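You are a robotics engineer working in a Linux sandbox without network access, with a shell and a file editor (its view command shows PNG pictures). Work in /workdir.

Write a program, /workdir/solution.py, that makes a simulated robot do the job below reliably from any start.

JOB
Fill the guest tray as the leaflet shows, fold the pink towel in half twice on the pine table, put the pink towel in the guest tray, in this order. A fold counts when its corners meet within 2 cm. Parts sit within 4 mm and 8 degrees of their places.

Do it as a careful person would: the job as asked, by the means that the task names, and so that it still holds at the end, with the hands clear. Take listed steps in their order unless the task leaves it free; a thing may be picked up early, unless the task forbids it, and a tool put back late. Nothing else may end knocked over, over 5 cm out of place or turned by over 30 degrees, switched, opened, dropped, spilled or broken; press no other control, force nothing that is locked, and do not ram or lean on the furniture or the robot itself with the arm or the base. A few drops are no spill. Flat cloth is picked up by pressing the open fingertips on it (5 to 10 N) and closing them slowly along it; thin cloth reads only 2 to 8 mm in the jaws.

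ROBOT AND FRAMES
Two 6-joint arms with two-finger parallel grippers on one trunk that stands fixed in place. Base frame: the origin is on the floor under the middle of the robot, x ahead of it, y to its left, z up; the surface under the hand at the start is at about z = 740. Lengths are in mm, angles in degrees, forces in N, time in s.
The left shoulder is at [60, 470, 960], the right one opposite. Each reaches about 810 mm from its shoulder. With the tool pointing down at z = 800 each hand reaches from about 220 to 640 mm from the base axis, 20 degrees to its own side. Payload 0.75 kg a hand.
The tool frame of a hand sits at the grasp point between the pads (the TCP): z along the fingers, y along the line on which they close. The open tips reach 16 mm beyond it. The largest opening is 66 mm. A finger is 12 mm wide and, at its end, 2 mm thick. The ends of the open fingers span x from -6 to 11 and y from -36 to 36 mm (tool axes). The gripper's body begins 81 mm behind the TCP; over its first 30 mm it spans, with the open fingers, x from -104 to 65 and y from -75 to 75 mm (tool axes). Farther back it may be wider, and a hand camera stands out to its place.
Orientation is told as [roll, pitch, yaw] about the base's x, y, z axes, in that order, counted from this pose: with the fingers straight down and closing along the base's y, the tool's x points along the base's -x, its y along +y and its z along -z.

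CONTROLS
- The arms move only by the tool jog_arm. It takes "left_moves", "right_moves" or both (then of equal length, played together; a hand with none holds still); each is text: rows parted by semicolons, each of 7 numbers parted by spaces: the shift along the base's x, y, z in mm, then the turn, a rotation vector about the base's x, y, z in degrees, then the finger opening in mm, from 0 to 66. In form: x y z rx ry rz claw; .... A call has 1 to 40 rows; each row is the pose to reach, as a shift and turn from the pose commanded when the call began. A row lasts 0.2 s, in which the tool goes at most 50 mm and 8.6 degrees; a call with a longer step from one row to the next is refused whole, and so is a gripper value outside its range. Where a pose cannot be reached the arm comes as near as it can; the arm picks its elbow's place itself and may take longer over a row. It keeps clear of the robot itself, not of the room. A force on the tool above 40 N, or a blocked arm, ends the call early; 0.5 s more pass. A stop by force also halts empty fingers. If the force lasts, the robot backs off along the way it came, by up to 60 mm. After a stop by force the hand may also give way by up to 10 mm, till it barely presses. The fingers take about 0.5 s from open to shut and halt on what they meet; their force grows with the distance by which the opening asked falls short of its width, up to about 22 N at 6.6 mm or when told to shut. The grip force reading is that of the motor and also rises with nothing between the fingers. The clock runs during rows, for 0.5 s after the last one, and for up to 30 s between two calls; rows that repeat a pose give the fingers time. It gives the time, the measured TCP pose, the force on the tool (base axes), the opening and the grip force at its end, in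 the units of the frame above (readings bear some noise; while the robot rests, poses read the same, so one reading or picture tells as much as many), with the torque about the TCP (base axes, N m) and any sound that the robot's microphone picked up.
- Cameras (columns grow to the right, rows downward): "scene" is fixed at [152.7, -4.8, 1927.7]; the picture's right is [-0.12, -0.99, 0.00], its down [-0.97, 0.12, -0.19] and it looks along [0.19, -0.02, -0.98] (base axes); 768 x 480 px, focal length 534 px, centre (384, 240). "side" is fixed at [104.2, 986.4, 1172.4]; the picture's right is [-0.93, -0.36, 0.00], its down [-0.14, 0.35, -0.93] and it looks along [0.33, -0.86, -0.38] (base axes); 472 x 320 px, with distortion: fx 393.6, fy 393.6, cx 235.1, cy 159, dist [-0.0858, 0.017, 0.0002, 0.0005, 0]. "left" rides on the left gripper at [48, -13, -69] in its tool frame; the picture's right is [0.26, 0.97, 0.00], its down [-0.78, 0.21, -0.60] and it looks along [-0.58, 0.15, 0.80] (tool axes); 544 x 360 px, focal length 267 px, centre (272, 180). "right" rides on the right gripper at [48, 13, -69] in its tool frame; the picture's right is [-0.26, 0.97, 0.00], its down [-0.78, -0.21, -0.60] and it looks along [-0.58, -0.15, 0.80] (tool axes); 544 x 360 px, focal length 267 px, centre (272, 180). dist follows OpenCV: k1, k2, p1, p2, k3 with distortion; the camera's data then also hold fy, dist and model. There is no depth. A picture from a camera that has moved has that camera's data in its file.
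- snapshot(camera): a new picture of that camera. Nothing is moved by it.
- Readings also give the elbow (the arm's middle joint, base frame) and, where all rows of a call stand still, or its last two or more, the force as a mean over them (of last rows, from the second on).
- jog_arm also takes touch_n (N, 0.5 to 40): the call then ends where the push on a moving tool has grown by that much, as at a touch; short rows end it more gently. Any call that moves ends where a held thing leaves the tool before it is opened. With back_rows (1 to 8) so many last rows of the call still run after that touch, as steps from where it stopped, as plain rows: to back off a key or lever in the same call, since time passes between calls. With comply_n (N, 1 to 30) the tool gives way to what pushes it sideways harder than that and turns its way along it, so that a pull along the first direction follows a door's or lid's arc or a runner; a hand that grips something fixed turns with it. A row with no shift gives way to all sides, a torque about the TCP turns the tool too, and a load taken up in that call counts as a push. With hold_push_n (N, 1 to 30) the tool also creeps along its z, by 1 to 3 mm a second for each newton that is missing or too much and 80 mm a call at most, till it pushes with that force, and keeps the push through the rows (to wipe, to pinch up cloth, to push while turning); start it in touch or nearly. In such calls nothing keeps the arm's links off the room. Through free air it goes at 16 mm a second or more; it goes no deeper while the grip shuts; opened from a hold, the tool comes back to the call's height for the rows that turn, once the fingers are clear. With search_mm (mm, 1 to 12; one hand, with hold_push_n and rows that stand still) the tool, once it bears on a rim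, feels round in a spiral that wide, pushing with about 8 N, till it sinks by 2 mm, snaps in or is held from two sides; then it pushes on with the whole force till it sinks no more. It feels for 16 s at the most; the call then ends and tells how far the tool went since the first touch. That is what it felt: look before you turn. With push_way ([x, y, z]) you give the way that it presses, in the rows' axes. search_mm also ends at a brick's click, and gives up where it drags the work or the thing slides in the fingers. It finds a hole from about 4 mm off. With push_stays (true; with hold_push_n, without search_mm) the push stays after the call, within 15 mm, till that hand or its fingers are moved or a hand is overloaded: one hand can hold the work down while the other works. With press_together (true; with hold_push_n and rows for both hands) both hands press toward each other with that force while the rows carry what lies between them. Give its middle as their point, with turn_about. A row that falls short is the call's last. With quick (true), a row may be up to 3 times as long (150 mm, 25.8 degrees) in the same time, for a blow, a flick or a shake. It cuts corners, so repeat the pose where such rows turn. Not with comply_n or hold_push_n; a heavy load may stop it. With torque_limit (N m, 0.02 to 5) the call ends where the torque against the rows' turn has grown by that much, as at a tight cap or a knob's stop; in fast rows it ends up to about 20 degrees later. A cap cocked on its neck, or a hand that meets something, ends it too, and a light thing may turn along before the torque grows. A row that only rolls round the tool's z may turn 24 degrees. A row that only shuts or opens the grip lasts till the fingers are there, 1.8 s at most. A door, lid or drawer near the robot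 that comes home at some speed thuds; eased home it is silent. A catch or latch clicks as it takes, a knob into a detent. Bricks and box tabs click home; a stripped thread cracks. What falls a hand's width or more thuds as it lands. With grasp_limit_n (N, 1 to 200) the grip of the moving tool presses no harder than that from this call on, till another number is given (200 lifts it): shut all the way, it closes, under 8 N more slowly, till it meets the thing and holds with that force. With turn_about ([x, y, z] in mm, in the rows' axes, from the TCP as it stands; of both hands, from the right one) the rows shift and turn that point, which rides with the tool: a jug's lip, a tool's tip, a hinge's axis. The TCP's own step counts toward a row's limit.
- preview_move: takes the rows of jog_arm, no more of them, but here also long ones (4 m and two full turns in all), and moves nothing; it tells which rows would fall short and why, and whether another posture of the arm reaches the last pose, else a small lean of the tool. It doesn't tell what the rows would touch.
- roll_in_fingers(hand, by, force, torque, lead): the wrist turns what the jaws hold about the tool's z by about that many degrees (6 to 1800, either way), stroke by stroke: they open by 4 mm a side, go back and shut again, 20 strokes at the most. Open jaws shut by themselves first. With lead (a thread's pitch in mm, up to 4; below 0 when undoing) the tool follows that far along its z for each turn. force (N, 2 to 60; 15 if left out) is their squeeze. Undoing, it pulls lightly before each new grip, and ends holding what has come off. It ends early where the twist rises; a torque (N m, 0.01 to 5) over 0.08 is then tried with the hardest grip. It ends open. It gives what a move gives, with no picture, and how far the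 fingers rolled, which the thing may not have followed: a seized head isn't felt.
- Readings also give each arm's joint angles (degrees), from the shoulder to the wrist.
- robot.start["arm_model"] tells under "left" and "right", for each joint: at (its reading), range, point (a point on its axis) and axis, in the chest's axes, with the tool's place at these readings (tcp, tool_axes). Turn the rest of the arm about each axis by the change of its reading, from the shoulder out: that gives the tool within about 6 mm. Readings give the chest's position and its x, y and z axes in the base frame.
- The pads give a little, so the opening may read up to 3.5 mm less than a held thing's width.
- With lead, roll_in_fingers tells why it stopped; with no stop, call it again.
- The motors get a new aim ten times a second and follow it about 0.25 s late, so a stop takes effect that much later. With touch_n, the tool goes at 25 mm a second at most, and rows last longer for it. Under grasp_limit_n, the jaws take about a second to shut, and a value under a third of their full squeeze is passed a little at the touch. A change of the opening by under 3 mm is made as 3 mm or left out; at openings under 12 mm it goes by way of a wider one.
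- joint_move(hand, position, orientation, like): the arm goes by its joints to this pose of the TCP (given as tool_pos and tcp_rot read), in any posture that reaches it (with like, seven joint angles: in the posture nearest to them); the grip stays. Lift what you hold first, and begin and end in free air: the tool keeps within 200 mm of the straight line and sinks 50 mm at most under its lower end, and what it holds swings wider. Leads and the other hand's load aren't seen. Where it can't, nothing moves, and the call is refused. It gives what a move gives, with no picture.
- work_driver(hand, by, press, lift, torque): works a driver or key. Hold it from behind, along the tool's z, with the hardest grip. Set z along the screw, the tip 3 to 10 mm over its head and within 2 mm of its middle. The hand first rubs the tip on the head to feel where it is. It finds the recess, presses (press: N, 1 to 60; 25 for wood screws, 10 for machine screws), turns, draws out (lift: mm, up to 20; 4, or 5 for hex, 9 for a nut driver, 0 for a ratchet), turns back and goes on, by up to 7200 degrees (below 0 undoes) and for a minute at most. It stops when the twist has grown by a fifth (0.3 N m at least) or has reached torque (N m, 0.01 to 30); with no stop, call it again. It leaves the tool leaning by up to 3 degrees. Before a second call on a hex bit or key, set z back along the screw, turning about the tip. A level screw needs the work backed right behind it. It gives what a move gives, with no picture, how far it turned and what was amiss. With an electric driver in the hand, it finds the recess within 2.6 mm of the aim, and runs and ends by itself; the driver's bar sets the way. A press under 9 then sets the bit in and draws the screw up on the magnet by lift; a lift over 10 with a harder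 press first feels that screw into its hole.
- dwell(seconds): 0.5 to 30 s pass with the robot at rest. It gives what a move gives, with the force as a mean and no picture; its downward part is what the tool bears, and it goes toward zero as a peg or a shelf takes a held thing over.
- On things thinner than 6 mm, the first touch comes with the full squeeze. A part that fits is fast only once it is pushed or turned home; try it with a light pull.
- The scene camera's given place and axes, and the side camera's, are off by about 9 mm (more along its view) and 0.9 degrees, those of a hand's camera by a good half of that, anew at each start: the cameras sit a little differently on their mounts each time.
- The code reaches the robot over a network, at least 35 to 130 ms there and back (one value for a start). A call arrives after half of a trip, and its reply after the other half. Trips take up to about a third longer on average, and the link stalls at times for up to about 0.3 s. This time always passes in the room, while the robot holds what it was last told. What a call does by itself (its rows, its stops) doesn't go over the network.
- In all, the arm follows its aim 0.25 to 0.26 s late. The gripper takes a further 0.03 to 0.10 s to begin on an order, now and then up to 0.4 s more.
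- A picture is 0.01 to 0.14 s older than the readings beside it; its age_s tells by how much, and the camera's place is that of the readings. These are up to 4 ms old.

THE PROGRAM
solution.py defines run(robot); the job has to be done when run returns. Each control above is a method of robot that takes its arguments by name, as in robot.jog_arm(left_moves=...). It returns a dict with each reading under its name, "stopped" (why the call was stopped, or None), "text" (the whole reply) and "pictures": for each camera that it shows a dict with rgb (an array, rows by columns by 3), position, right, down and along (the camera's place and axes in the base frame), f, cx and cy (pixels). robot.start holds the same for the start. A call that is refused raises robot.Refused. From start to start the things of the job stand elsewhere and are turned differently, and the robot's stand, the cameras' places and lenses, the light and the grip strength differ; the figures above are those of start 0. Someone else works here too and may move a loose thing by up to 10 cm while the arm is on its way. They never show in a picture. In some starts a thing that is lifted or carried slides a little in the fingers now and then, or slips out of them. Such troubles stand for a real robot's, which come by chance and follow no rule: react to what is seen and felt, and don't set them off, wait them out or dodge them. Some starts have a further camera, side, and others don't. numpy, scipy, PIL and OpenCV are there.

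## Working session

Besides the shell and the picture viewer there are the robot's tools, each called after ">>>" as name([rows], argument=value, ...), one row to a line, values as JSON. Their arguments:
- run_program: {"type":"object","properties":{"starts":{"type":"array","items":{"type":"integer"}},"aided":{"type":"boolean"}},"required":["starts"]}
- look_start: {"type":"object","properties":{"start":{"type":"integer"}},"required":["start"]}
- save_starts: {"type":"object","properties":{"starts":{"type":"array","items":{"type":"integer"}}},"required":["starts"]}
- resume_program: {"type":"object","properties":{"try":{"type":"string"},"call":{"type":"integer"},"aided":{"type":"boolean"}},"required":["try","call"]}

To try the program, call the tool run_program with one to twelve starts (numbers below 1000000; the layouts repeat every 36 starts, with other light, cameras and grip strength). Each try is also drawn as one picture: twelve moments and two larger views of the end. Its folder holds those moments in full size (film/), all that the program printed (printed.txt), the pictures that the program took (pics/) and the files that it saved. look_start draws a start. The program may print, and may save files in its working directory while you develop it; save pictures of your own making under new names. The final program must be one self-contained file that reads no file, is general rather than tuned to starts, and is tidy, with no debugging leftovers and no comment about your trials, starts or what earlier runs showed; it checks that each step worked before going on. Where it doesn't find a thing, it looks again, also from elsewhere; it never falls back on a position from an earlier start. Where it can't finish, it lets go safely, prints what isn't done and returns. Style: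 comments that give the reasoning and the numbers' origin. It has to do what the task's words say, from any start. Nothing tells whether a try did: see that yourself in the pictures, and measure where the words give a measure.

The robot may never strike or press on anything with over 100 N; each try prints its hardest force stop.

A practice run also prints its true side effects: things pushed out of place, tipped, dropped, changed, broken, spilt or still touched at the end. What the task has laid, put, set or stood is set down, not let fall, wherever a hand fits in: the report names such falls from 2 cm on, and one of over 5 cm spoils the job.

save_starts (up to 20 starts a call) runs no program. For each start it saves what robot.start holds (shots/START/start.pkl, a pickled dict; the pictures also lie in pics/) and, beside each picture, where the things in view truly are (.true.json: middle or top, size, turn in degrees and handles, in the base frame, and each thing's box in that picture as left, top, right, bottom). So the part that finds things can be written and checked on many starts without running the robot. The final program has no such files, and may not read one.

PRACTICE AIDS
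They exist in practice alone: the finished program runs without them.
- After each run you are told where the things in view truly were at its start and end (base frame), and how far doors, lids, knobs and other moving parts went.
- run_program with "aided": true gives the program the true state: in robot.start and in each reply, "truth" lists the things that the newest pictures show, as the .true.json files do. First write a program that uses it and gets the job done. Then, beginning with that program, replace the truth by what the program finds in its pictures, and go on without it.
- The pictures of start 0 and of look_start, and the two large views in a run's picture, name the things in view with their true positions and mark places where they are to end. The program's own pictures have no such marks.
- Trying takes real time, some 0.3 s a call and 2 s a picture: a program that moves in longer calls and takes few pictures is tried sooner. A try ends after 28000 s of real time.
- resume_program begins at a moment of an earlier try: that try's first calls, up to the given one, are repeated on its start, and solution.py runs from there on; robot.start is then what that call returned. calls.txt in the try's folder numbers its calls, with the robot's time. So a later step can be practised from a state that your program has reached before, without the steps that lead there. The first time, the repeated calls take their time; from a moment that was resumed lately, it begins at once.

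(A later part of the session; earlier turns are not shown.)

```bash
cd /workdir; cat src/30_vision.py
```

```text
# --------------------------------------------------------------------------
# Pictures
# --------------------------------------------------------------------------

def ramp(v, low, high):
    return np.clip((v - low) / (high - low), 0, 1)


def grown(mask, px):
    return cv2.dilate(mask.astype(np.uint8), cv2.getStructuringElement(cv2.MORPH_ELLIPSE, (2 * px + 1,) * 2)) > 0


def blobs(mask, least=1):
    """The mask's connected parts of at least so many pixels, largest first."""
    count, labels, stats, _ = cv2.connectedComponentsWithStats(mask.astype(np.uint8))
    areas = stats[1:, cv2.CC_STAT_AREA]
    return [labels == k + 1 for k in np.argsort(-areas)[:25] if areas[k] >= least]


def sample(image, uv):
    return ndimage.map_coordinates(image, [uv[..., 1], uv[..., 0]], order=1, mode="nearest")


def compose(a, b):
    """The pose b, given in the frame a, in the frame that a is given in."""
    return a[0] + a[1] @ b[0], a[1] @ b[1]


def relative(a, b):
    """The pose b as seen from the pose a."""
    return a[1].T @ (b[0] - a[0]), a[1].T @ b[1]


def inverse(a):
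    return -a[1].T @ a[0], a[1].T


def raised(pose, by):
    return pose[0] + by * UP, pose[1]


def given_pose(picture):
    axes = np.array([picture["right"], picture["down"], picture["along"]], float).T
    return np.array(picture["position"], float), Rotation.from_matrix(axes).as_matrix()


class Body:
    """A camera or a thing. Its pose is kept in the base frame or, while it
    has a holder, in that hand's tool frame."""

    def __init__(self, name, pose=None, holder=None):
        self.name, self.local, self.holder = name, pose, holder
        self.pieces = SHAPES.get(name)
        self.solid = SOLIDS.get(name)
        self.handled = False

    def nudged(self, d):
        return self.local[0] + d[:3], rot_vec(d[3:]) @ self.local[1]

    def pose(self):
        return compose(self.holder.pose(), self.local) if self.holder else self.local

    @property
    def place(self):
        return self.pose()[0]

    @property
    def yaw(self):
        return heading(self.pose()[1][:, 0])

    @property
    def upright(self):
        return self.pose()[1][2, 2] > 0.7

    def corners(self):
        """The points of its solid, in the base frame."""
        p, axes = self.pose()
        return self.solid @ axes.T + p


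class View:
    """One picture. Colours are taken as log ratios and counted from the
    wood's, which cancels the camera's cast, the light and the shadows."""

    def __init__(self, picture, camera):
        self.camera, self.hand = camera, camera.holder
        self.f = picture["f"]
        self.centre = np.array([picture["cx"], picture["cy"]]) - 0.5
        self.q = self.hand and self.hand.q
        self.rgb = picture["rgb"]
        r, g, b = self.planes = cv2.split(cv2.GaussianBlur(self.rgb.astype(np.float32), (0, 0), 0.6) + 8)
        tones = np.stack([np.log(r / g), np.log(b / g), np.log((r + g + b) / 3)])
        self.size = np.array(r.shape[::-1])
        if camera.wood is None:
            camera.wood = self.wood_tones(tones)
        self.red, self.blue, self.light = tones - camera.wood[:, None, None]
        self.maps = {}

    def wood_tones(self, tones):
        """The commonest warm, light colour on the table ahead of the robot."""
        uv = np.stack(np.meshgrid(*map(np.arange, self.size)), -1)
        ground = self.hit(uv, TABLE_Z)
        ahead = (np.abs(ground[..., 0] - 580) < 300) & (np.abs(ground[..., 1]) < 550)
        warm = ahead & (tones[0] - tones[1] > 0.2) & (tones[1] < -0.1)
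        return np.median(tones[:, warm & (tones[2] > np.median(tones[2, warm]) - 0.2)], axis=1)

    def likeness(self, colour):
        """How much each pixel has of a colour, mostly from 0 to 1. The limits
        lie between the clusters that the things form in (red, blue, light)."""
        if colour not in self.maps:
            red, blue, light = self.red, self.blue, self.light
            self.maps[colour] = np.float32({
                "dark": lambda: -1.5 * np.exp(light),
                "brown": lambda: ramp(light, -0.3, -0.6) * ramp(red, -0.1, 0.0) * ramp(blue, 0.6, 0.45),
                "white": lambda: ramp(blue - red, 0.05, 0.45) * ramp(red, 0.06, -0.04) * ramp(red, -0.55, -0.35)
                * ramp(light, -0.9, -0.55),
                "yellow": lambda: ramp(blue, -0.05, -0.35) * ramp(red + 0.15 * blue, 0.08, -0.02),
                "orange": lambda: ramp(red - blue, 0.1, 0.5) * ramp(red, -0.04, 0.04) * ramp(blue, 0.05, -0.05)
                * ramp(light, -1.5, -1.0),
                "teal": lambda: ramp(red, -0.2, -0.7) * ramp(blue, 0.0, 0.2),
                "purple": lambda: ramp(blue - 0.7 * np.abs(red - 0.08), 0.3, 0.7),
                "pink": lambda: ramp(blue, 0.05, 0.3) * ramp(red, -0.05, 0.07) * ramp(blue - 0.7 * red, 0.62, 0.5)
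                * ramp(light + 2 * blue + red, 0.15, 0.5),
                "robot": lambda: (light < -0.7) & (red < 0.03) & (red > -0.45) & (blue > 0.1) & (blue < 0.6),
                "wood": lambda: (np.abs(red) < 0.12) & (np.abs(blue - 0.02) < 0.16) & (light > -0.7),
            }[colour]())
        return self.maps[colour]

    def sharpen(self, uv, normals):
        """A likeness puts an edge up to 2 px toward its darker side. This is the
        way from there, along the normal, to where the plain colours change."""
        line, way = np.arange(-2, 2.01, 0.5), np.zeros(len(uv))
        for _ in range(3):
            at = uv[:, None] + (way[:, None] + line)[..., None] * normals[:, None]
            change = np.diff(np.stack([sample(plane, at) for plane in self.planes], -1), axis=1)
            weight = np.maximum(np.einsum("ijk,ik->ij", change, change.sum(1)), 1e-3) ** 2
            way = np.clip(way + weight @ (line[1:] - 0.25) / weight.sum(1), -2, 2)
        return way

    def carrier(self, d=0.0):
        return self.hand.tool(self.q + self.hand.zero + d) if self.hand else (np.zeros(3), np.eye(3))

    def pose(self):
        return compose(self.carrier(), self.camera.local)

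    def pixels(self, points):
        """Where points given in the camera's own frame appear."""
        return points[..., :2] / np.maximum(points[..., 2:], 1.0) * self.f + self.centre

    def project(self, points):
        eye, axes = self.pose()
        return self.pixels((np.asarray(points) - eye) @ axes)

    def hit(self, uv, z):
        """Where the rays through these pixels come down to the height z."""
        eye, axes = self.pose()
        flat = (np.asarray(uv, float) - self.centre) / self.f
        rays = np.concatenate([flat, np.ones_like(flat[..., :1])], -1) @ axes.T
        return eye + rays * (z - eye[2]) / np.minimum(rays[..., 2:], -1e-3)

    def within(self, uv, margin=3):
        return ((uv > margin) & (uv < self.size - 1 - margin)).all(-1)

    def outline(self, pieces, pose):
        """Points along the outlines of a thing at this pose in the camera's
        frame: in the thing's frame, with their outward normals in the picture."""
        hulls, points, normals = [], [], []
        for piece in pieces:
            piece = piece.beyond(pose[1][2], 8 - pose[0][2])
            if piece is None:
                continue
            uv = self.pixels(piece.points @ pose[1].T + pose[0])
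            order = cv2.convexHull(uv.astype(np.float32), returnPoints=False)[:, 0]
            hulls.append(uv[order].astype(np.float32))
            a, b = order, np.roll(order, -1)
            keep = ~(piece.cut[a] & piece.cut[b])
            a, b = a[keep], b[keep]
            lengths = np.linalg.norm(uv[b] - uv[a], axis=1)
            ends = np.cumsum(lengths)
            along = np.arange(0.5, lengths.sum() - 0.1, np.clip(lengths.sum() / 70, 1.5, 7))
            k = np.searchsorted(ends, along)
            t = (1 - (ends[k] - along) / lengths[k])[:, None]
            near, far = (piece.points[end[k]] @ pose[1][2:].T + pose[0][2] for end in (a, b))
            t = t * near / (t * near + (1 - t) * far)    # evenly spaced in the picture
            points.append(piece.points[a[k]] * (1 - t) + piece.points[b[k]] * t)
            normals.append(unit(uv[b[k]] - uv[a[k]])[:, ::-1] * [1, -1])
        if not points:
            return np.zeros((0, 3)), np.zeros((0, 2))
        points, normals = np.vstack(points), np.vstack(normals)
        if len(pieces) == len(POCKETS) + 1:
            # The tray's walls hide the edges of its pockets from a low eye.
            eye = -pose[1].T @ pose[0]
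            rim = points + (eye - points) * (TRAY_HEIGHT - BOARD_Z) / (eye[2] - BOARD_Z)
            shown = (np.abs(points[:, 2] - BOARD_Z) > 0.01) | (np.abs(rim - BOARD[0])[:, :2] < BOARD[1]).all(1)
        else:
            outside = self.pixels(points @ pose[1].T + pose[0]) + normals
            shown = np.array([all(cv2.pointPolygonTest(hull, tuple(p), False) < 0 for hull in hulls)
                              for p in outside], bool)
        return points[shown], normals[shown]


# --------------------------------------------------------------------------
# What the robot believes: its own errors and the things' poses
# --------------------------------------------------------------------------

# Spreads (three shifts in mm, three turns in degrees) of a thing that has just been found or put down.
STANDING = (60, 60, 0.3, 0.2, 0.2, 15)
# The share of each joint's error that changes with the posture, in degrees, and the way it takes to change.
SAG, SAG_WAY = 0.15, 200.0
SHIFT = (7, 7, 4, 0, 0, 0)


class World:
    """A Kalman filter over the joints' offsets, the cameras' mounts and the
    things' poses. Each outline that is fitted to a picture improves them all,
    so the arms' errors of several degrees are learnt as the work goes on."""

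    def __init__(self, rig):
        self.rig = rig
        start = rig.robot.start["pictures"]
        self.cameras = {"scene": Body("scene", given_pose(start["scene"]))}
        self.told_mounts = {hand: relative(hand.tool(hand.q), given_pose(start[hand.name])) for hand in rig.hands}
        self.cameras.update({hand.name: Body(hand.name, mount, hand) for hand, mount in self.told_mounts.items()})
        self.things = {name: Body(name) for name in SHAPES}
        self.fingers = {hand: Body("fingers", (np.zeros(3), np.eye(3)), hand) for hand in rig.hands}
        blocks = [*self.cameras.values(), *self.things.values(), *self.fingers.values(),
                  *itertools.product(rig.hands, ("offset", "sag", "shift")), "swell"]
        self.block = {key: slice(6 * k, 6 * k + 6) for k, key in enumerate(blocks)}
        self.cov = np.zeros((6 * len(blocks),) * 2)
        # The errors' sizes are those that the robot's description gives.
        for camera in self.cameras.values():
            camera.wood = None
            self.doubt(camera, (6, 4, 7, 0.4, 0.4, 0.4) if camera.holder else (9, 9, 16, 0.8, 0.8, 0.8))
        for hand in rig.hands:
            self.doubt((hand, "offset"), (0.6, 0.6, 0.8, 2, 2, 2))
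            self.doubt((hand, "sag"), (SAG,) * 6)
            self.doubt((hand, "shift"), SHIFT)
        self.sag = {hand: np.zeros(6) for hand in rig.hands}
        self.last_seen_from = {hand: hand.place for hand in rig.hands}

    def doubt(self, key, spread):
        """Forget what was known about a block, but for its mean."""
        k = self.block[key]
        self.cov[k], self.cov[:, k] = 0, 0
        self.cov[k, k] = np.diag(np.square(spread))

    def loosen(self, thing, spread):
        """Allow for a thing having been nudged."""
        self.cov[self.block[thing], self.block[thing]] += np.diag(np.square(spread))

    def look(self, name):
        return self.take_in(name, self.rig.robot.snapshot(camera=name)["pictures"][name])

    def take_in(self, name, picture):
        hand = self.cameras[name].holder
        if hand:
            # The camera's pose is told more finely, and later, than the tool's.
            p, axes = compose(given_pose(picture), inverse(self.told_mounts[hand]))
            command, q = hand.q + hand.lag, hand.joints(p + hand.shift, axes, hand.q)
            if q is not None and np.abs(q - hand.q).max() < 1:
                hand.q, hand.lag = q, command - q
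        view = View(picture, self.cameras[name])
        if hand:
            place = view.carrier()[0]
            kept = 0.98 * np.exp(-norm(place - self.last_seen_from[hand]) / SAG_WAY)
            self.last_seen_from[hand] = place
            k = self.block[hand, "sag"]
            self.cov[k] *= kept
            self.cov[:, k] *= kept
            self.cov[k, k] += (1 - kept ** 2) * SAG ** 2 * np.eye(6)
            hand.zero = hand.zero - (1 - kept) * self.sag[hand]
            self.sag[hand] = kept * self.sag[hand]
            self.fingers[hand].pieces = finger_pair(hand.width)
        return view

    def seen_pose(self, view, thing, d=None):
        """A thing's pose in the camera's frame, with the belief changed by d."""
        d = np.zeros(len(self.cov)) if d is None else d
        eye, pose = view.camera.nudged(d[self.block[view.camera]]), thing.nudged(d[self.block[thing]])
        if thing.holder is not view.hand:
            if view.hand:
                offset, sag, shift = (d[self.block[view.hand, kind]] for kind in ("offset", "sag", "shift"))
                eye = compose(view.carrier(offset + sag), eye)
                eye = eye[0] + shift[:3], eye[1]
            if thing.holder:
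                pose = compose(thing.holder.pose(), pose)
        return relative(eye, pose)

    def hidden(self, view, thing):
        """The pixels where the robot or another thing may cover this one."""
        cover = np.zeros(view.size[::-1], np.uint8)
        if thing.name != "fingers":
            cover |= cv2.morphologyEx(np.uint8(view.likeness("robot")), cv2.MORPH_OPEN, np.ones((3, 3)))
        if thing.name == "guest tray":
            cover |= view.likeness("pink") > 0.5
        depth = norm(self.seen_pose(view, thing)[0])
        for other in [*self.things.values(), self.fingers.get(view.hand)]:
            if other is None or other is thing or other.local is None or other.name == "guest tray":
                continue
            p, axes = self.seen_pose(view, other)
            if thing.name == "guest tray" or other.holder or norm(p) < depth:
                for points in [piece.points for piece in other.pieces] if other.solid is None else [other.solid]:
                    seen = points @ axes.T + p
                    if seen[:, 2].min() > 8:
                        cv2.fillConvexPoly(cover, cv2.convexHull(np.int32(view.pixels(seen).round())), 1)
        return grown(cover, 4 if view.hand else 2)

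    def match(self, view, thing, span):
        """Slide the thing's outline over the picture by up to `span` pixels.
        Returns the best contrast across it, and that shift."""
        pose = self.seen_pose(view, thing)
        points, normals = view.outline(thing.pieces, pose)
        uv = view.pixels(points @ pose[1].T + pose[0])
        shown = view.within(uv)
        if shown.sum() < 10:
            return 0.0, np.zeros(2)
        uv, normals = uv[shown], normals[shown]
        image, best = view.likeness(thing.pieces[0].colour), np.zeros(2)
        for step, reach in ((max(1.0, span / 12), span), (0.5, max(1.0, span / 12))):
            line = np.arange(-reach, reach + 0.01, step)
            shifts = best + np.stack(np.meshgrid(line, line), -1).reshape(-1, 2)
            at, across = uv + shifts[:, None], normals * max(1.5, step)
            scores = np.clip(sample(image, at - across) - sample(image, at + across), -0.5, 0.7).mean(1)
            best = shifts[scores.argmax()]
        return scores.max(), best

    def fit(self, view, thing, share=0.55, least=0.2):
        """Fit the thing's outline to the picture's edges. The belief is updated
        only if edges lie along `share` of what is not hidden and `least` of
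        the whole, and the change is plausible. Returns whether it was."""
        # Blur and the colour's limits shift a whole outline in or out, so its size tells little.
        self.doubt("swell", (0.5, 0, 0, 0, 0, 0))
        keys = ["swell", view.camera, thing] + [key for key in self.block if isinstance(key, tuple) and key[0] is view.hand]
        free = np.concatenate([np.arange(len(self.cov))[self.block[key]] for key in keys])
        free = free[np.diag(self.cov)[free] > 0]
        prior = self.cov[np.ix_(free, free)]
        image, hidden = view.likeness(thing.pieces[0].colour), self.hidden(view, thing)
        d = np.zeros(len(self.cov))
        for round_, reach in enumerate((7, 5, 4, 3, 2.5, 2.5)):
            pose = self.seen_pose(view, thing, d)
            points, normals = view.outline(thing.pieces, pose)
            seen = points @ pose[1].T + pose[0]
            uv = view.pixels(seen) + d[free[0]] * normals
            shown, whole = view.within(uv), len(uv)
            if shown.sum() < 12:
                return False
            points, normals, seen, uv = points[shown], normals[shown], seen[shown], uv[shown]
            slopes = [np.ones(len(uv))]
            for k in free[1:]:
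                p, axes = self.seen_pose(view, thing, d + 0.01 * (np.arange(len(d)) == k))
                slopes.append(((view.pixels(points @ axes.T + p) - view.pixels(seen)) * normals).sum(1) / 0.01)
            slopes = np.array(slopes).T
            shift = np.zeros(2)
            if round_ == 0:
                spread = np.sqrt(np.einsum("ij,jk,ik->i", slopes, prior, slopes).max())
                shift = self.match(view, thing, np.clip(3 * spread, 3, 48 if view.hand else 10))[1]
            offsets, found = nearest_edges(image, uv + shift, normals, reach if view.hand else 0.6 * reach)
            if view.hand:    # in the scene's coarse picture, shadows lie too close to the edges
                offsets += view.sharpen(uv + shift + offsets[:, None] * normals, normals)
            offsets += normals @ shift
            column, row = np.clip(uv + shift, 0, view.size - 1).round().astype(int).T
            shown = ~hidden[row, column] & view.within(uv + shift)
            found &= shown
            if found.sum() < 12:
                return False
            # An edge is good to 0.4 px and a shape to 0.2 mm; neighbours err alike, so 20 count at most.
            noise = np.hypot(0.4, 0.2 * view.f / seen[:, 2])
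            misfit = offsets - normals @ shift
            for _ in range(3):
                weights = found / (1 + (misfit / (noise * reach / 2)) ** 2) / noise ** 2 / max(1, found.sum() / 20)
                information = slopes.T @ (weights[:, None] * slopes)
                step = np.linalg.solve(information + np.linalg.inv(prior),
                                       slopes.T @ (weights * (offsets + slopes @ d[free])))
                misfit = offsets - slopes @ (step - d[free])
            d[free] = step
        good = found & (np.abs(misfit) < 2.5 * noise)
        pull = np.linalg.solve(prior, d[free])
        self.last = dict(uv=uv, normals=normals, offsets=offsets, good=good, shown=shown, chi=pull @ d[free], misfit=misfit, points=points, swell=d[free[0]])
        if good.sum() < max(12, share * shown.sum(), min(least * whole, 45)) or pull @ d[free] > 45:
            return False
        link = self.cov[:, free].copy()
        self.cov -= link @ np.linalg.solve(np.eye(len(free)) + information @ prior, information) @ link.T
        self.cov = (self.cov + self.cov.T) / 2
        self.correct(link @ pull)
        return True

    def correct(self, d):
        for key, k in self.block.items():
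            if isinstance(key, tuple):
                hand, kind = key
                if kind == "shift":
                    hand.shift, hand.shoulder = hand.shift + d[k][:3], hand.shoulder + d[k][:3]
                else:
                    hand.zero = hand.zero + d[k]
                if kind == "sag":
                    self.sag[hand] = self.sag[hand] + d[k]
            elif isinstance(key, Body) and key.local is not None:
                key.local = key.nudged(d[k])

    def find_fingers(self, view):
        """The first fit of the fingers, which tells where their camera sits.
        It may be 20 mm off along its view, which makes them a quarter larger."""
        camera, fingers = view.camera, self.fingers[view.hand]
        p, axes = camera.local
        trials = []
        for depth in range(-21, 22, 3):
            camera.local = (p + depth * axes[:, 2], axes)
            for span in (48, 8):
                score, shift = self.match(view, fingers, span)
                # A shift in the picture is mostly one of the camera across its view.
                away = (TIP * UP - camera.local[0]) @ axes[:, 2]
                camera.local = (camera.local[0] - axes[:, :2] @ shift * away / view.f, axes)
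            trials.append((score, camera.local))
        camera.local = max(trials, key=lambda trial: trial[0])[1]
        if self.fit(view, fingers, 0.75):
            return True
        camera.local = (p, axes)
        return False

    def footing(self, place):
        """The height at which a thing would stand here, and the spread of its pose."""
        tray = self.things["guest tray"]
        if tray.local is not None and (np.abs(relative(tray.local, (place, DOWN))[0][:2]) < TRAY_HALF).all():
            return TABLE_Z + 8, (60, 60, 4, 3, 3, 15)
        return TABLE_Z, STANDING

    def find(self, view, thing, near=None):
        """Look for a thing anywhere on the table, or within 160 mm of `near`:
        try its outline at each patch of its colour. Returns whether it is there."""
        tray = thing.name == "guest tray"
        top = thing.solid[:, 2].max()
        if top < 30:
            stances = [rot_z(yaw) for yaw in (range(-30, 31, 3) if tray else range(0, 180, 10))]
        else:    # a round thing that has been in a hand may have toppled
            stances = [np.eye(3)] + [rot_z(yaw) @ rot_y(90) for yaw in range(0, 360 * thing.handled, 12)]
        before, trials = (thing.local, thing.holder, self.cov.copy()), []
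        thing.holder = None
        for blob in blobs(view.likeness("brown" if tray else thing.pieces[0].colour) > 0.5, 15):
            middle = np.argwhere(blob).mean(0)[::-1]
            z, spread = (TABLE_Z, STANDING) if tray else self.footing(view.hit(middle, TABLE_Z + 0.8 * top))
            place = at_height(view.hit(middle, z + 0.8 * top), z)
            if not (150 < place[0] < 900 and abs(place[1]) < 800) or near is not None and norm(place - near) > 160:
                continue
            corners = view.project(np.vstack([piece.points for piece in thing.pieces]) + place)
            size = blob.sum() / cv2.contourArea(cv2.convexHull(np.float32(corners)))
            # The leaflet and the walls have white patches too, but no wood round them.
            around = grown(blob, 7) & ~grown(blob, 3) & ~(view.likeness("robot") > 0)
            wooden = np.max([view.likeness(colour) for colour in ("wood", "brown", "pink")], 0)[around].sum() > 0.5 * around.sum()
            if not 0.15 < size < 2.5 or near is None and not wooden:
                continue
            for axes in stances:
                head = 0.8 * top * axes[:, 2]
                height = z + head[2] - (thing.solid @ axes[2]).min()
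                thing.local = (view.hit(middle, height) - head, axes)
                score, shift = self.match(view, thing, np.clip(0.5 * np.sqrt(blob.sum()), 4, 40))
                trials.append((score * (1 if axes[2, 2] > 0.5 else 0.9), (view.hit(middle + shift, height) - head, axes), spread))
        for score, thing.local, spread in sorted(trials, key=lambda trial: -trial[0])[:2]:
            self.doubt(thing, spread)
            if score > 0.2 and self.fit(view, thing, least=0.45):
                return True
        thing.local, thing.holder, self.cov = before
        return False


def nearest_edges(image, uv, normals, reach):
    """Along each normal, the offset of the steepest fall within `reach`
    pixels, to a fraction of a pixel, and whether there is a clear one."""
    line = np.arange(-reach - 1, reach + 1.01, 0.5)
    profile = sample(image, uv[:, None] + line[:, None] * normals[:, None])
    fall, line = profile[:, :-3] - profile[:, 3:], (line[:-3] + line[3:]) / 2
    rows = np.arange(len(uv))
    k = np.clip((fall * np.exp(-0.5 * (line / reach) ** 2)).argmax(1), 1, len(line) - 2)
    for _ in range(2):
        k = np.clip(k + (fall[rows, k + 1] > fall[rows, k]) - (fall[rows, k - 1] > fall[rows, k]), 1, len(line) - 2)
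    a, b, c = (fall[rows, k + i] for i in (-1, 0, 1))
    offsets = line[k] + 0.5 * np.clip((a - c) / (2 * np.minimum(a - 2 * b + c, -1e-6)), -1, 1)
    return offsets, (b > 0.08) & (b >= a) & (b >= c)
```

```bash
cd /workdir; cat src/50_parts.py; cat dev/hooks.py dev/exp4.py dev/build.sh
```

```text
# --------------------------------------------------------------------------
# Filling the tray
# --------------------------------------------------------------------------

# The leaflet's order. For each part: its width in the jaws, and the height at
# which the pads take it, so that the tips stay over the rim of its seat.
PARTS = {"soap dish": (56, 16), "guest soap": (40, 20), "tumbler": (56, 62),
         "guest shampoo": (30, 48), "guest lotion": (30, 48)}
OBLONG = ("soap dish", "guest soap")
PAD = np.array([2.5, 0.0, 10.0])         # the middle of the pads' ends, in tool axes
DISH_FLOOR, DISH_WALL = 4.0, 3.2
# Spreads, in tool axes, of a thing just gripped and of one that may have slid or swung.
GRIPPED, SLID = (1, 0.7, 0.7, 0.7, 1, 1.5), (6, 1, 8, 2, 12, 3)
NUDGED = (1.5, 1.5, 0, 0, 0, 0.5)        # in base axes, of a thing that may have been touched


class Grasp:
    """A way to take a thing: the tool's pose in the thing's frame."""

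    def __init__(self, cost, point, axes, width, opening):
        self.cost, self.point, self.width, self.opening = cost, np.array(point, float), width, opening
        self.local = (self.point - axes @ PAD, axes)

    def tool(self, pose):
        return compose(pose, self.local)


class Filler:
    """Brings the parts to their seats. Only the right hand reaches the tray,
    so the left one sets a part down between the arms for it."""

    def __init__(self, table):
        self.table, self.rig, self.world = table, table.rig, table.world
        self.gripped = 0.0                   # the opening at which the last thing was taken

    def seat(self, thing):
        """The thing that this one sits in, its pose there, and the seat's depth."""
        if thing.name == "guest soap":
            dish = self.table.things["soap dish"]
            return dish, compose(dish.pose(), (DISH_FLOOR * UP, np.eye(3))), 20 - DISH_FLOOR
        tray = self.table.tray
        return tray, compose(tray.pose(), (np.array([*POCKETS[thing.name][0], POCKET_Z]), np.eye(3))), BOARD_Z - POCKET_Z

    def is_seated(self, thing):
        """Judged at its top, which is what the pictures show and which tells a lean too."""
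        p, axes = relative(self.seat(thing)[1], thing.pose())
        off = p + thing.solid[:, 2].max() * (axes[:, 2] - UP)
        askew = abs(wrap(heading(axes[:, 0]), 180)) if thing.name in OBLONG else 0
        # A round thing has 1.5 mm of play in its pocket; on the rim, its top would be 8 mm off or more.
        return max(norm(off[:2]), abs(off[2])) < (3.2 if thing.name in OBLONG else 5) and askew < 6

    def grasps(self, thing, final):
        """The ways to take a thing. For the seat they must be neat; for a
        handover an oblong thing may be taken askew, and the dish by a wall."""
        width, height = PARTS[thing.name]
        turns, tilts = range(0, 360, 180 if thing.name in OBLONG else 15), range(-16, 33 if final else 49, 8)
        if thing.name == "guest soap" and norm(thing.place - self.seat(thing)[1][0]) < 15:
            height, tilts = 24.5, (0,)       # in the dish, only its top can be had
        if not thing.upright:
            # The jaws close level across it, and the tool leans one way to take it and the other way to stand it up.
            up = heading(thing.pose()[1][2])
            yield from (Grasp(0.3 * abs(tilt - 45), [0, 0, height], tool_axes(up + 90 + 90 * side, side * tilt), width, OPEN)
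                        for side in (-1, 1) for tilt in range(20, 81, 5) if not final)
            return
        ways = [(0, turn, [0, 0, height], width, min(OPEN, width + 26)) for turn in turns]
        if not final and thing.name == "guest soap" and len(tilts) > 1:
            ways = [(abs(askew), turn + askew, [0, 0, 14], width, OPEN) for turn in turns for askew in range(-30, 31, 10)]
        if not final and thing.name == "soap dish":
            for turn, askew, side in itertools.product(range(0, 360, 90), range(-30, 31, 15), (-1, 1)):
                wall = toward(turn + 90) * side * (np.array([42.5, 28, 0]) - DISH_WALL / 2)
                ways.append((40 + abs(askew), turn + askew, wall + 16 * UP, DISH_WALL, 28))
        for (cost, turn, point, width, opening), tilt in itertools.product(ways, tilts):
            yield Grasp(cost + 0.5 * abs(tilt - 3), point, tool_axes(turn, tilt), width, opening)

    def strain(self, hand, pose, opening, heights):
        """The cost of a tool pose: a twisted wrist, a stretched arm and things
        close by all count. It is infinite where the pose cannot be had."""
        if not (hand.can_reach(*pose) and hand.can_reach(*raised(pose, 50))):
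            return np.inf
        q, points = hand.joints(*pose), gripper_points(hand, opening)
        blocked = [self.table.clearance(points, pose, level) < 3 for level in heights]
        if blocked[0]:
            return np.inf
        return 0.08 * abs(q[5]) + 0.1 * abs(q[3]) + 1.5 * max(0, 55 - q[2]) + 15 * sum(blocked)

    def surroundings(self, thing, seated):
        """Height maps with wider and wider margins. At its seat the fingers
        go in beside the walls, for which the heights in PARTS allow."""
        without = [thing, self.table.tray, self.seat(thing)[0]] if seated else [thing]
        return [self.table.heights(without, margin) for margin in (4, 8, 16, 28)]

    def turns(self, thing, pose):
        """The poses that are as good as this one."""
        return [(pose[0], pose[1] @ rot_z(turn)) for turn in range(0, 360, 180 if thing.name in OBLONG else 15)]

    def transfer(self, hand, thing, start, here, targets, there, final):
        """The cheapest way for a hand to take a thing from the pose `start`
        to one of the (cost, pose) targets: its cost, the grasp and the target."""
        best, onward = (np.inf, None, None), {}
        costs = [(grasp.cost + self.strain(hand, grasp.tool(start), grasp.opening, here), grasp)
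                 for grasp in self.grasps(thing, final)]
        for cost, grasp in sorted(costs, key=lambda pair: pair[0]):
            if cost + min([np.inf] + [more for more, _ in targets]) >= best[0]:
                break
            # How a round thing is put down depends on the tool's lean alone.
            key = grasp if thing.name in OBLONG else round(grasp.local[1][2, 0], 2)
            if key not in onward:
                onward[key] = min(((more + self.strain(hand, grasp.tool(pose), grasp.width + 10, there), pose)
                                   for more, target in targets for pose in self.turns(thing, target)), key=lambda pair: pair[0])
            if cost + onward[key][0] < best[0]:
                best = (cost + onward[key][0], grasp, onward[key][1])
        return best

    def plan(self, thing):
        """The next move for this thing: the hand, what it takes, its grasp, and
        where it sets that down, which is None for the seat."""
        left, right = self.rig.hands
        seat = self.seat(thing)[1]
        at_seat, around = self.surroundings(thing, True), self.surroundings(thing, False)
        here = at_seat if norm(thing.place - seat[0]) < 15 and thing.upright else around
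        cost, grasp, _ = self.transfer(right, thing, thing.pose(), here, [(0, seat)], at_seat, True)
        if cost < 90:
            return right, thing, grasp, None
        plans = [(cost, right, grasp, None)]
        spots = [(place, rot_z(right.bearing(place) + turn)) for place in self.free_spots(thing, (left, right), 45)
                 for turn in ((-40, 0, 40) if thing.name in OBLONG else (0,))]
        spots = [(self.transfer(right, thing, spot, around, [(20, seat)], at_seat, True)[0], spot) for spot in spots]
        plans += [(cost, hand, grasp, spot) for hand in (left, right)
                  for cost, grasp, spot in [self.transfer(hand, thing, thing.pose(), here, spots, around, False)]]
        cost, hand, grasp, spot = min(plans, key=lambda plan: plan[0])
        if cost < np.inf:
            return hand, thing, grasp, spot
        # Another part is in the way: the nearest one is moved to where there is room.
        loose = [other for other in map(self.table.things.get, PARTS)
                 if other is not thing and other.local is not None and not self.is_seated(other)]
        for other in sorted(loose, key=lambda other: norm(other.place - thing.place)):
            around = self.surroundings(other, False)
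            for hand in (left, right):
                spots = [(0, (place, rot_z(other.yaw))) for place in self.free_spots(other, (hand,), 110)]
                cost, grasp, spot = self.transfer(hand, other, other.pose(), around, spots, around, False)
                if cost < np.inf and norm(other.place - thing.place) < 220:
                    return hand, other, grasp, spot
        raise Failed("no way was found to take it to the tray")

    def free_spots(self, thing, hands, wanted):
        """Some places on the bare table that these hands reach, if possible with so much room."""
        table = self.table
        room = CELL * ndimage.distance_transform_edt(table.top & (table.heights([thing], 0) == TABLE_Z))
        room -= np.linalg.norm(thing.solid[:, :2], axis=1).max()
        cost = np.where(room < 8, np.inf, 2 * np.maximum(wanted - room, 0))
        for hand in hands:
            # The upright tool reaches 570 mm, a leaning one 690.
            away = np.linalg.norm(GROUND[..., :2] - hand.shoulder[:2], axis=-1)
            cost += np.where((away > 690) | (away < 260), np.inf, np.maximum(away - 530, 0))
        spots = []
        while len(spots) < 5 and cost.min() < np.inf:
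            spots.append(GROUND[np.unravel_index(cost.argmin(), cost.shape)])
            cost[np.linalg.norm(GROUND - spots[-1], axis=-1) < 40] = np.inf
        return spots

    def glance(self, hand, thing=None):
        """Look with this hand and fit all that stands about, but for `thing`."""
        view = self.world.look(hand.name)
        fitted = [other for other in self.table.things.values()
                  if other is not thing and other.local is not None and not other.holder
                  and self.world.fit(view, other, least=0.12 if other is self.table.tray else 0.35)]
        return view, fitted

    def pick(self, hand, thing, grasp):
        """Close in on the thing, looking twice on the way, and lift it."""
        rig, world = self.rig, self.world
        planned = thing.pose()
        pose = grasp.tool(planned)
        over = thing.corners()[:, 2].max() - (pose[0] + pose[1] @ PAD)[2] + 16
        self.table.travel({hand: (pose[0] + (over + 10) * UP - 45 * pose[1][:, 2], pose[1], grasp.opening)})
        for height in (over, 0):
            view, _ = self.glance(hand, thing)
            if not self.table.follow(view, thing, thing.place):
                raise Failed("the %s is not where it was" % thing.name)
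            if norm(thing.place - planned[0]) > 25 or thing.pose()[1][:, 2] @ planned[1][:, 2] < 0.9:
                raise Failed("the %s has been moved" % thing.name)
            pose = grasp.tool(thing.pose())
            if height == 0:
                rig.settle(hand, raised(pose, over), max(1.5, (grasp.opening - grasp.width) / 5))
            rig.move({hand: [raised(pose, height)]}, 18)
        rig.settle(hand, pose, 1.5, 2)
        rig.expect({hand: pose})
        # Gently up to the thing, then with the full force.
        rig.play({hand: [(*hand.pose(), opening) for opening in (*np.linspace(hand.opening, grasp.width - 2, 4)[1:], 0)]}, False)
        thing.handled = True
        if not max(1.5, grasp.width - 4.5) < hand.width < 1.3 * grasp.width + 3:
            world.loosen(thing, NUDGED)
            raise Failed("the fingers missed the %s" % thing.name)
        # The jaws have centred it between them and, unless they stay wide, squared it to them.
        p, axes = relative(hand.pose(), thing.pose())
        taken = p + axes @ grasp.point
        if thing.name in OBLONG and hand.width < grasp.width + 1.5:
            axes = rot_vec(wrap(heading(axes.T @ [0, 1, 0]), 90) * axes[:, 2]) @ axes
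        thing.local, thing.holder = (taken * [1, 0, 1] - axes @ grasp.point, axes), hand
        world.doubt(thing, GRIPPED)
        self.gripped = hand.width
        rig.move({hand: [raised(hand.pose(), 15 if thing.upright else 40)]}, 8)
        self.check_hold(world.look(hand.name), thing)

    def check_hold(self, view, thing):
        """Make sure that the thing is still held, and fit it; a slide is allowed
        for only if it does not fit as it was."""
        hand, world = thing.holder, self.world
        if self.rig.stopped or hand.width < max(1.5, self.gripped - 6):
            raise Failed("the %s has slipped" % thing.name)
        first, cov = thing.local, world.cov.copy()
        for spread in (None, SLID):
            if spread:
                world.doubt(thing, spread)
            if world.fit(view, thing, 0.7):
                log('   hold',hand.width,relative(first,thing.local)[0],turn_between(first[1],thing.local[1]))
                return
        # Reflections can spoil part of the outline, and a wall grip hides most of it.
        world.cov = cov
        world.fit(view, thing, 0.4)
        log('   hold unseen',hand.width)

    def carrying(self, thing, target):
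        """The tool pose that brings the held thing to the target pose."""
        return compose(target, inverse(thing.local))

    def let_go(self, hand, thing, opening, fall=0.0):
        """Open where the thing stands, rise clear of it, and see it stand."""
        thing.local, thing.holder = (thing.place - fall * UP, rot_z(thing.yaw)), None
        self.rig.grip({hand: min(OPEN, hand.width + opening)}, relax=not fall)
        rise = thing.corners()[:, 2].max() - hand.place[2] + TIP
        self.rig.move({hand: [raised(hand.pose(), max(rise, 0) + 25)]}, 12)
        z, spread = self.world.footing(thing.place)
        if z == TABLE_Z:
            thing.local = (at_height(thing.place, z), thing.local[1])
        self.world.doubt(thing, np.minimum(spread, (4, 4, 2, 2, 2, 4)))
        self.table.follow(self.glance(hand, thing)[0], thing, thing.place)

    def set_down(self, hand, thing, spot):
        self.table.travel({hand: raised(self.carrying(thing, spot), 15)}, 12, 28)
        self.check_hold(self.glance(hand)[0], thing)
        self.rig.move({hand: [raised(self.carrying(thing, spot), height) for height in (6, -3)]}, 6, free=False)
        self.let_go(hand, thing, 24)

    def insert(self, hand, thing):
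        """Steer the thing over its seat by the hand's camera, which shows both, and lower it in."""
        rig, world, tray = self.rig, self.world, self.table.tray
        _, seat, depth = self.seat(thing)
        heights = self.surroundings(thing, True)
        turn = np.argmin([self.strain(hand, self.carrying(thing, pose), hand.width + 10, heights) for pose in self.turns(thing, seat)])
        inside = [tray] + [other for other in map(self.table.things.get, PARTS) if other.local is not None and self.is_seated(other)]

        def over(height, aside=0):
            p, axes = self.turns(thing, self.seat(thing)[1])[turn]
            return self.carrying(thing, (p + aside + height * UP, axes))

        def look():
            view, fitted = self.glance(hand)
            self.check_hold(view, thing)
            return fitted

        self.table.travel({hand: over(max(depth + 14, 32))}, 12, 28)
        if not set(inside) & set(look()):
            view = world.look("scene")
            if not any(world.fit(view, other) for other in inside):
                raise Failed("the tray is not where it was")
        # The fingers don't fit in beside the soap: it is let go with their tips just over the dish's rim.
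        tips = -(thing.local[1].T @ (thing.local[0] - TIP * UP))[2]
        fall = max(1.0, depth + 4.5 - tips) if thing.name == "guest soap" else 0.0
        for aside in [np.zeros(3)] * 2 + [1.8 * toward(angle) for angle in (180, 0, 60, 240, 120, 300)]:
            rig.move({hand: [over(height, aside) for height in (depth + 18, depth + 3)]}, 8)
            look()
            rig.settle(hand, over(depth + 3, aside), 0.9)
            log('   above',relative(self.seat(thing)[1],thing.pose())[0])
            rig.move({hand: [over(fall or -2.5, aside)]}, 3, free=bool(fall))
            if fall:
                rig.settle(hand, over(fall), 1.3)
            for other in inside:
                world.loosen(other, NUDGED)
            look()
            log('   down',relative(self.seat(thing)[1],thing.pose())[0],fall)
            if thing.place[2] - self.seat(thing)[1][0][2] < fall + (2.3 if thing.name == "soap dish" else 4):
                self.let_go(hand, thing, 7, fall)
                log('   released',relative(self.seat(thing)[1],thing.pose())[0])
                return
        raise Failed("the %s does not go into its seat" % thing.name)

    def put_aside(self, hand, thing):
        """Stand a held thing on the bare table, right below it if there is room."""
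        if hand.width < self.gripped - 6:
            # Only a bottle's cap is that much narrower; its middle is 72 mm up.
            p, axes = thing.local
            thing.local = (p + axes[:, 2] * (axes[:, 2] @ (PAD - p) - 72), axes)
            self.gripped = hand.width
        heights = self.surroundings(thing, False)
        places = [at_height(thing.place, TABLE_Z)] + self.free_spots(thing, (hand,), 30)
        spots = [(self.strain(hand, self.carrying(thing, pose), hand.width + 24, heights) + 0.5 * norm(place - thing.place), pose)
                 for place in places for pose in self.turns(thing, (place, rot_z(thing.yaw)))
                 if self.table.clearance(thing.solid, raised(pose, 1), heights[1]) > 0 and self.table.top[cells(place)]]
        self.set_down(hand, thing, min(spots, key=lambda spot: spot[0])[1])

    def recover(self):
        """After a mishap: put down what is still held, and open."""
        for thing in self.table.things.values():
            hand = thing.holder
            if hand and hand.width > 1.5 and not self.rig.stopped:
                try:
                    self.put_aside(hand, thing)
                except (Failed, ValueError) as failure:
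                    log('FAILED aside',failure)
            if thing.holder:
                z, spread = self.world.footing(thing.place)
                if hand.width > 1.5 and thing.upright and not self.rig.stopped:
                    self.rig.move({hand: [raised(hand.pose(), z - thing.place[2])]}, 6, free=False)
                thing.local, thing.holder = (at_height(thing.place, z), rot_z(thing.yaw)), None
                self.world.doubt(thing, spread)
        for hand in self.rig.hands:
            if hand.opening == 0:
                self.rig.grip({hand: min(OPEN, hand.width + 12)})

    def bring(self, thing):
        trouble = "it keeps being moved"
        for _ in range(14):
            view = self.table.overview()
            seen = [other for other in self.table.things.values() if self.table.follow(view, other)]
            if thing in seen and self.is_seated(thing):
                return
            try:
                if thing.local is None:
                    raise Failed("it is not to be seen")
                hand, taken, grasp, spot = self.plan(thing)
                log('PLAN',taken.name,hand.name,'tilt %.0f'%np.degrees(np.arccos(-grasp.local[1][2,2])),'w',grasp.width,'spot',spot and spot[0],'' if thing in seen else 'UNSEEN','' if taken.upright else 'LYING')
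                self.pick(hand, taken, grasp)
                if spot:
                    self.set_down(hand, taken, spot)
                else:
                    self.insert(hand, thing)
            except Failed as failure:
                trouble = str(failure)
                log('FAILED',trouble)
                self.recover()
        raise Failed("the %s is not in its place: %s" % (thing.name, trouble))

    def fill(self):
        for name in PARTS:
            self.bring(self.table.things[name])

# ---- dev hooks
import pickle, time, traceback, os
np.set_printoptions(linewidth=200,suppress=True,precision=1)
_log=open(os.environ.get('LOGFILE','log.txt'),'w')
def log(*a): print(*a,file=_log,flush=True)
def truth(r,name='pink towel'):
    for t in r.get('truth',[]):
        if t['name']==name and 'top' not in t: return t
REC=[]; TRUTH={}; CALLS=[]
class Recorder:
    def __init__(s,robot): s.r=robot; s.start=robot.start; s.Refused=robot.Refused; CALLS.append(('start',{},robot.start))
    def __getattr__(s,n):
        def f(**k):
            r=getattr(s.r,n)(**k); CALLS.append((n,k,r))
            for t in r.get('truth') or []:
                if 'top' not in t: TRUTH[t['name']]=t
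            if r.get('stopped'): log('STOP',r['stopped'])
            return r
        return f
def _rec_look(self,name):
    r=self.rig.robot.snapshot(camera=name); h=self.cameras[name].holder
    REC.append(dict(cam=name,pic=r['pictures'][name],q=h and h.q.copy(),width=h and h.width,truth=r.get('truth'),time=getattr(self.rig,'time',0)))
    log('LOOK',len(REC)-1,name,'t=%.1f'%getattr(self.rig,'time',0),'call',len(CALLS)-1)
    return self.take_in(name,r['pictures'][name])
World.look=_rec_look
def err(t):
    T=TRUTH.get(t.name)
    if T is None or t.local is None: return ''
    p,A=t.pose(); c=p+A[:,2]*t.solid[:,2].max()/2
    return 'err %s%s tilt %.1f/%s'%(c-T['centre'],' yaw %.1f'%wrap(t.yaw-T['yaw']-90,180) if 'soap' in t.name or 'tray' in t.name else '',np.degrees(np.arccos(min(1,A[2,2]))),T.get('tilt'))
_fit=World.fit; ONFIT=[]
def _log_fit(self,view,thing,*a,**k):
    self.last=None; ok=_fit(self,view,thing,*a,**k); L=self.last
    if L: log('   fit',thing.name,ok,'%d/%d/%d chi %.1f sd %.2f'%(L['good'].sum(),L['shown'].sum(),len(L['good']),L['chi'],L['misfit'][L['good']].std() if L['good'].any() else 9),err(thing) if ok else '')
    for f in ONFIT: f(self,view,thing,ok,L)
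    return ok
World.fit=_log_fit
def guarded(main):
    def run(robot):
        try: main(Recorder(robot))
        except Failed as e: print('FAILED',e); log('FAILED',e)
        except Exception as e: log(traceback.format_exc()); print('CRASH',repr(e)[:200])
        finally:
            if 'LOGFILE' not in os.environ: pickle.dump(REC,open('log.pkl','wb')); pickle.dump(CALLS,open('calls.pkl','wb'))
    return run
@guarded
def run(robot):
    T=Table(robot)
    T.survey(); Filler(T).fill(); v=T.overview()
    for t in T.things.values(): T.follow(v,t); log('END',t.name,err(t))
    print('time',T.rig.time)
#!/bin/bash
# build.sh [dev files appended after hooks]
cd /workdir; if [ $# -gt 0 ]; then cat src/*.py dev/hooks.py "$@" > solution.py; else cat src/*.py > solution.py; fi; python3 -m py_compile solution.py
```

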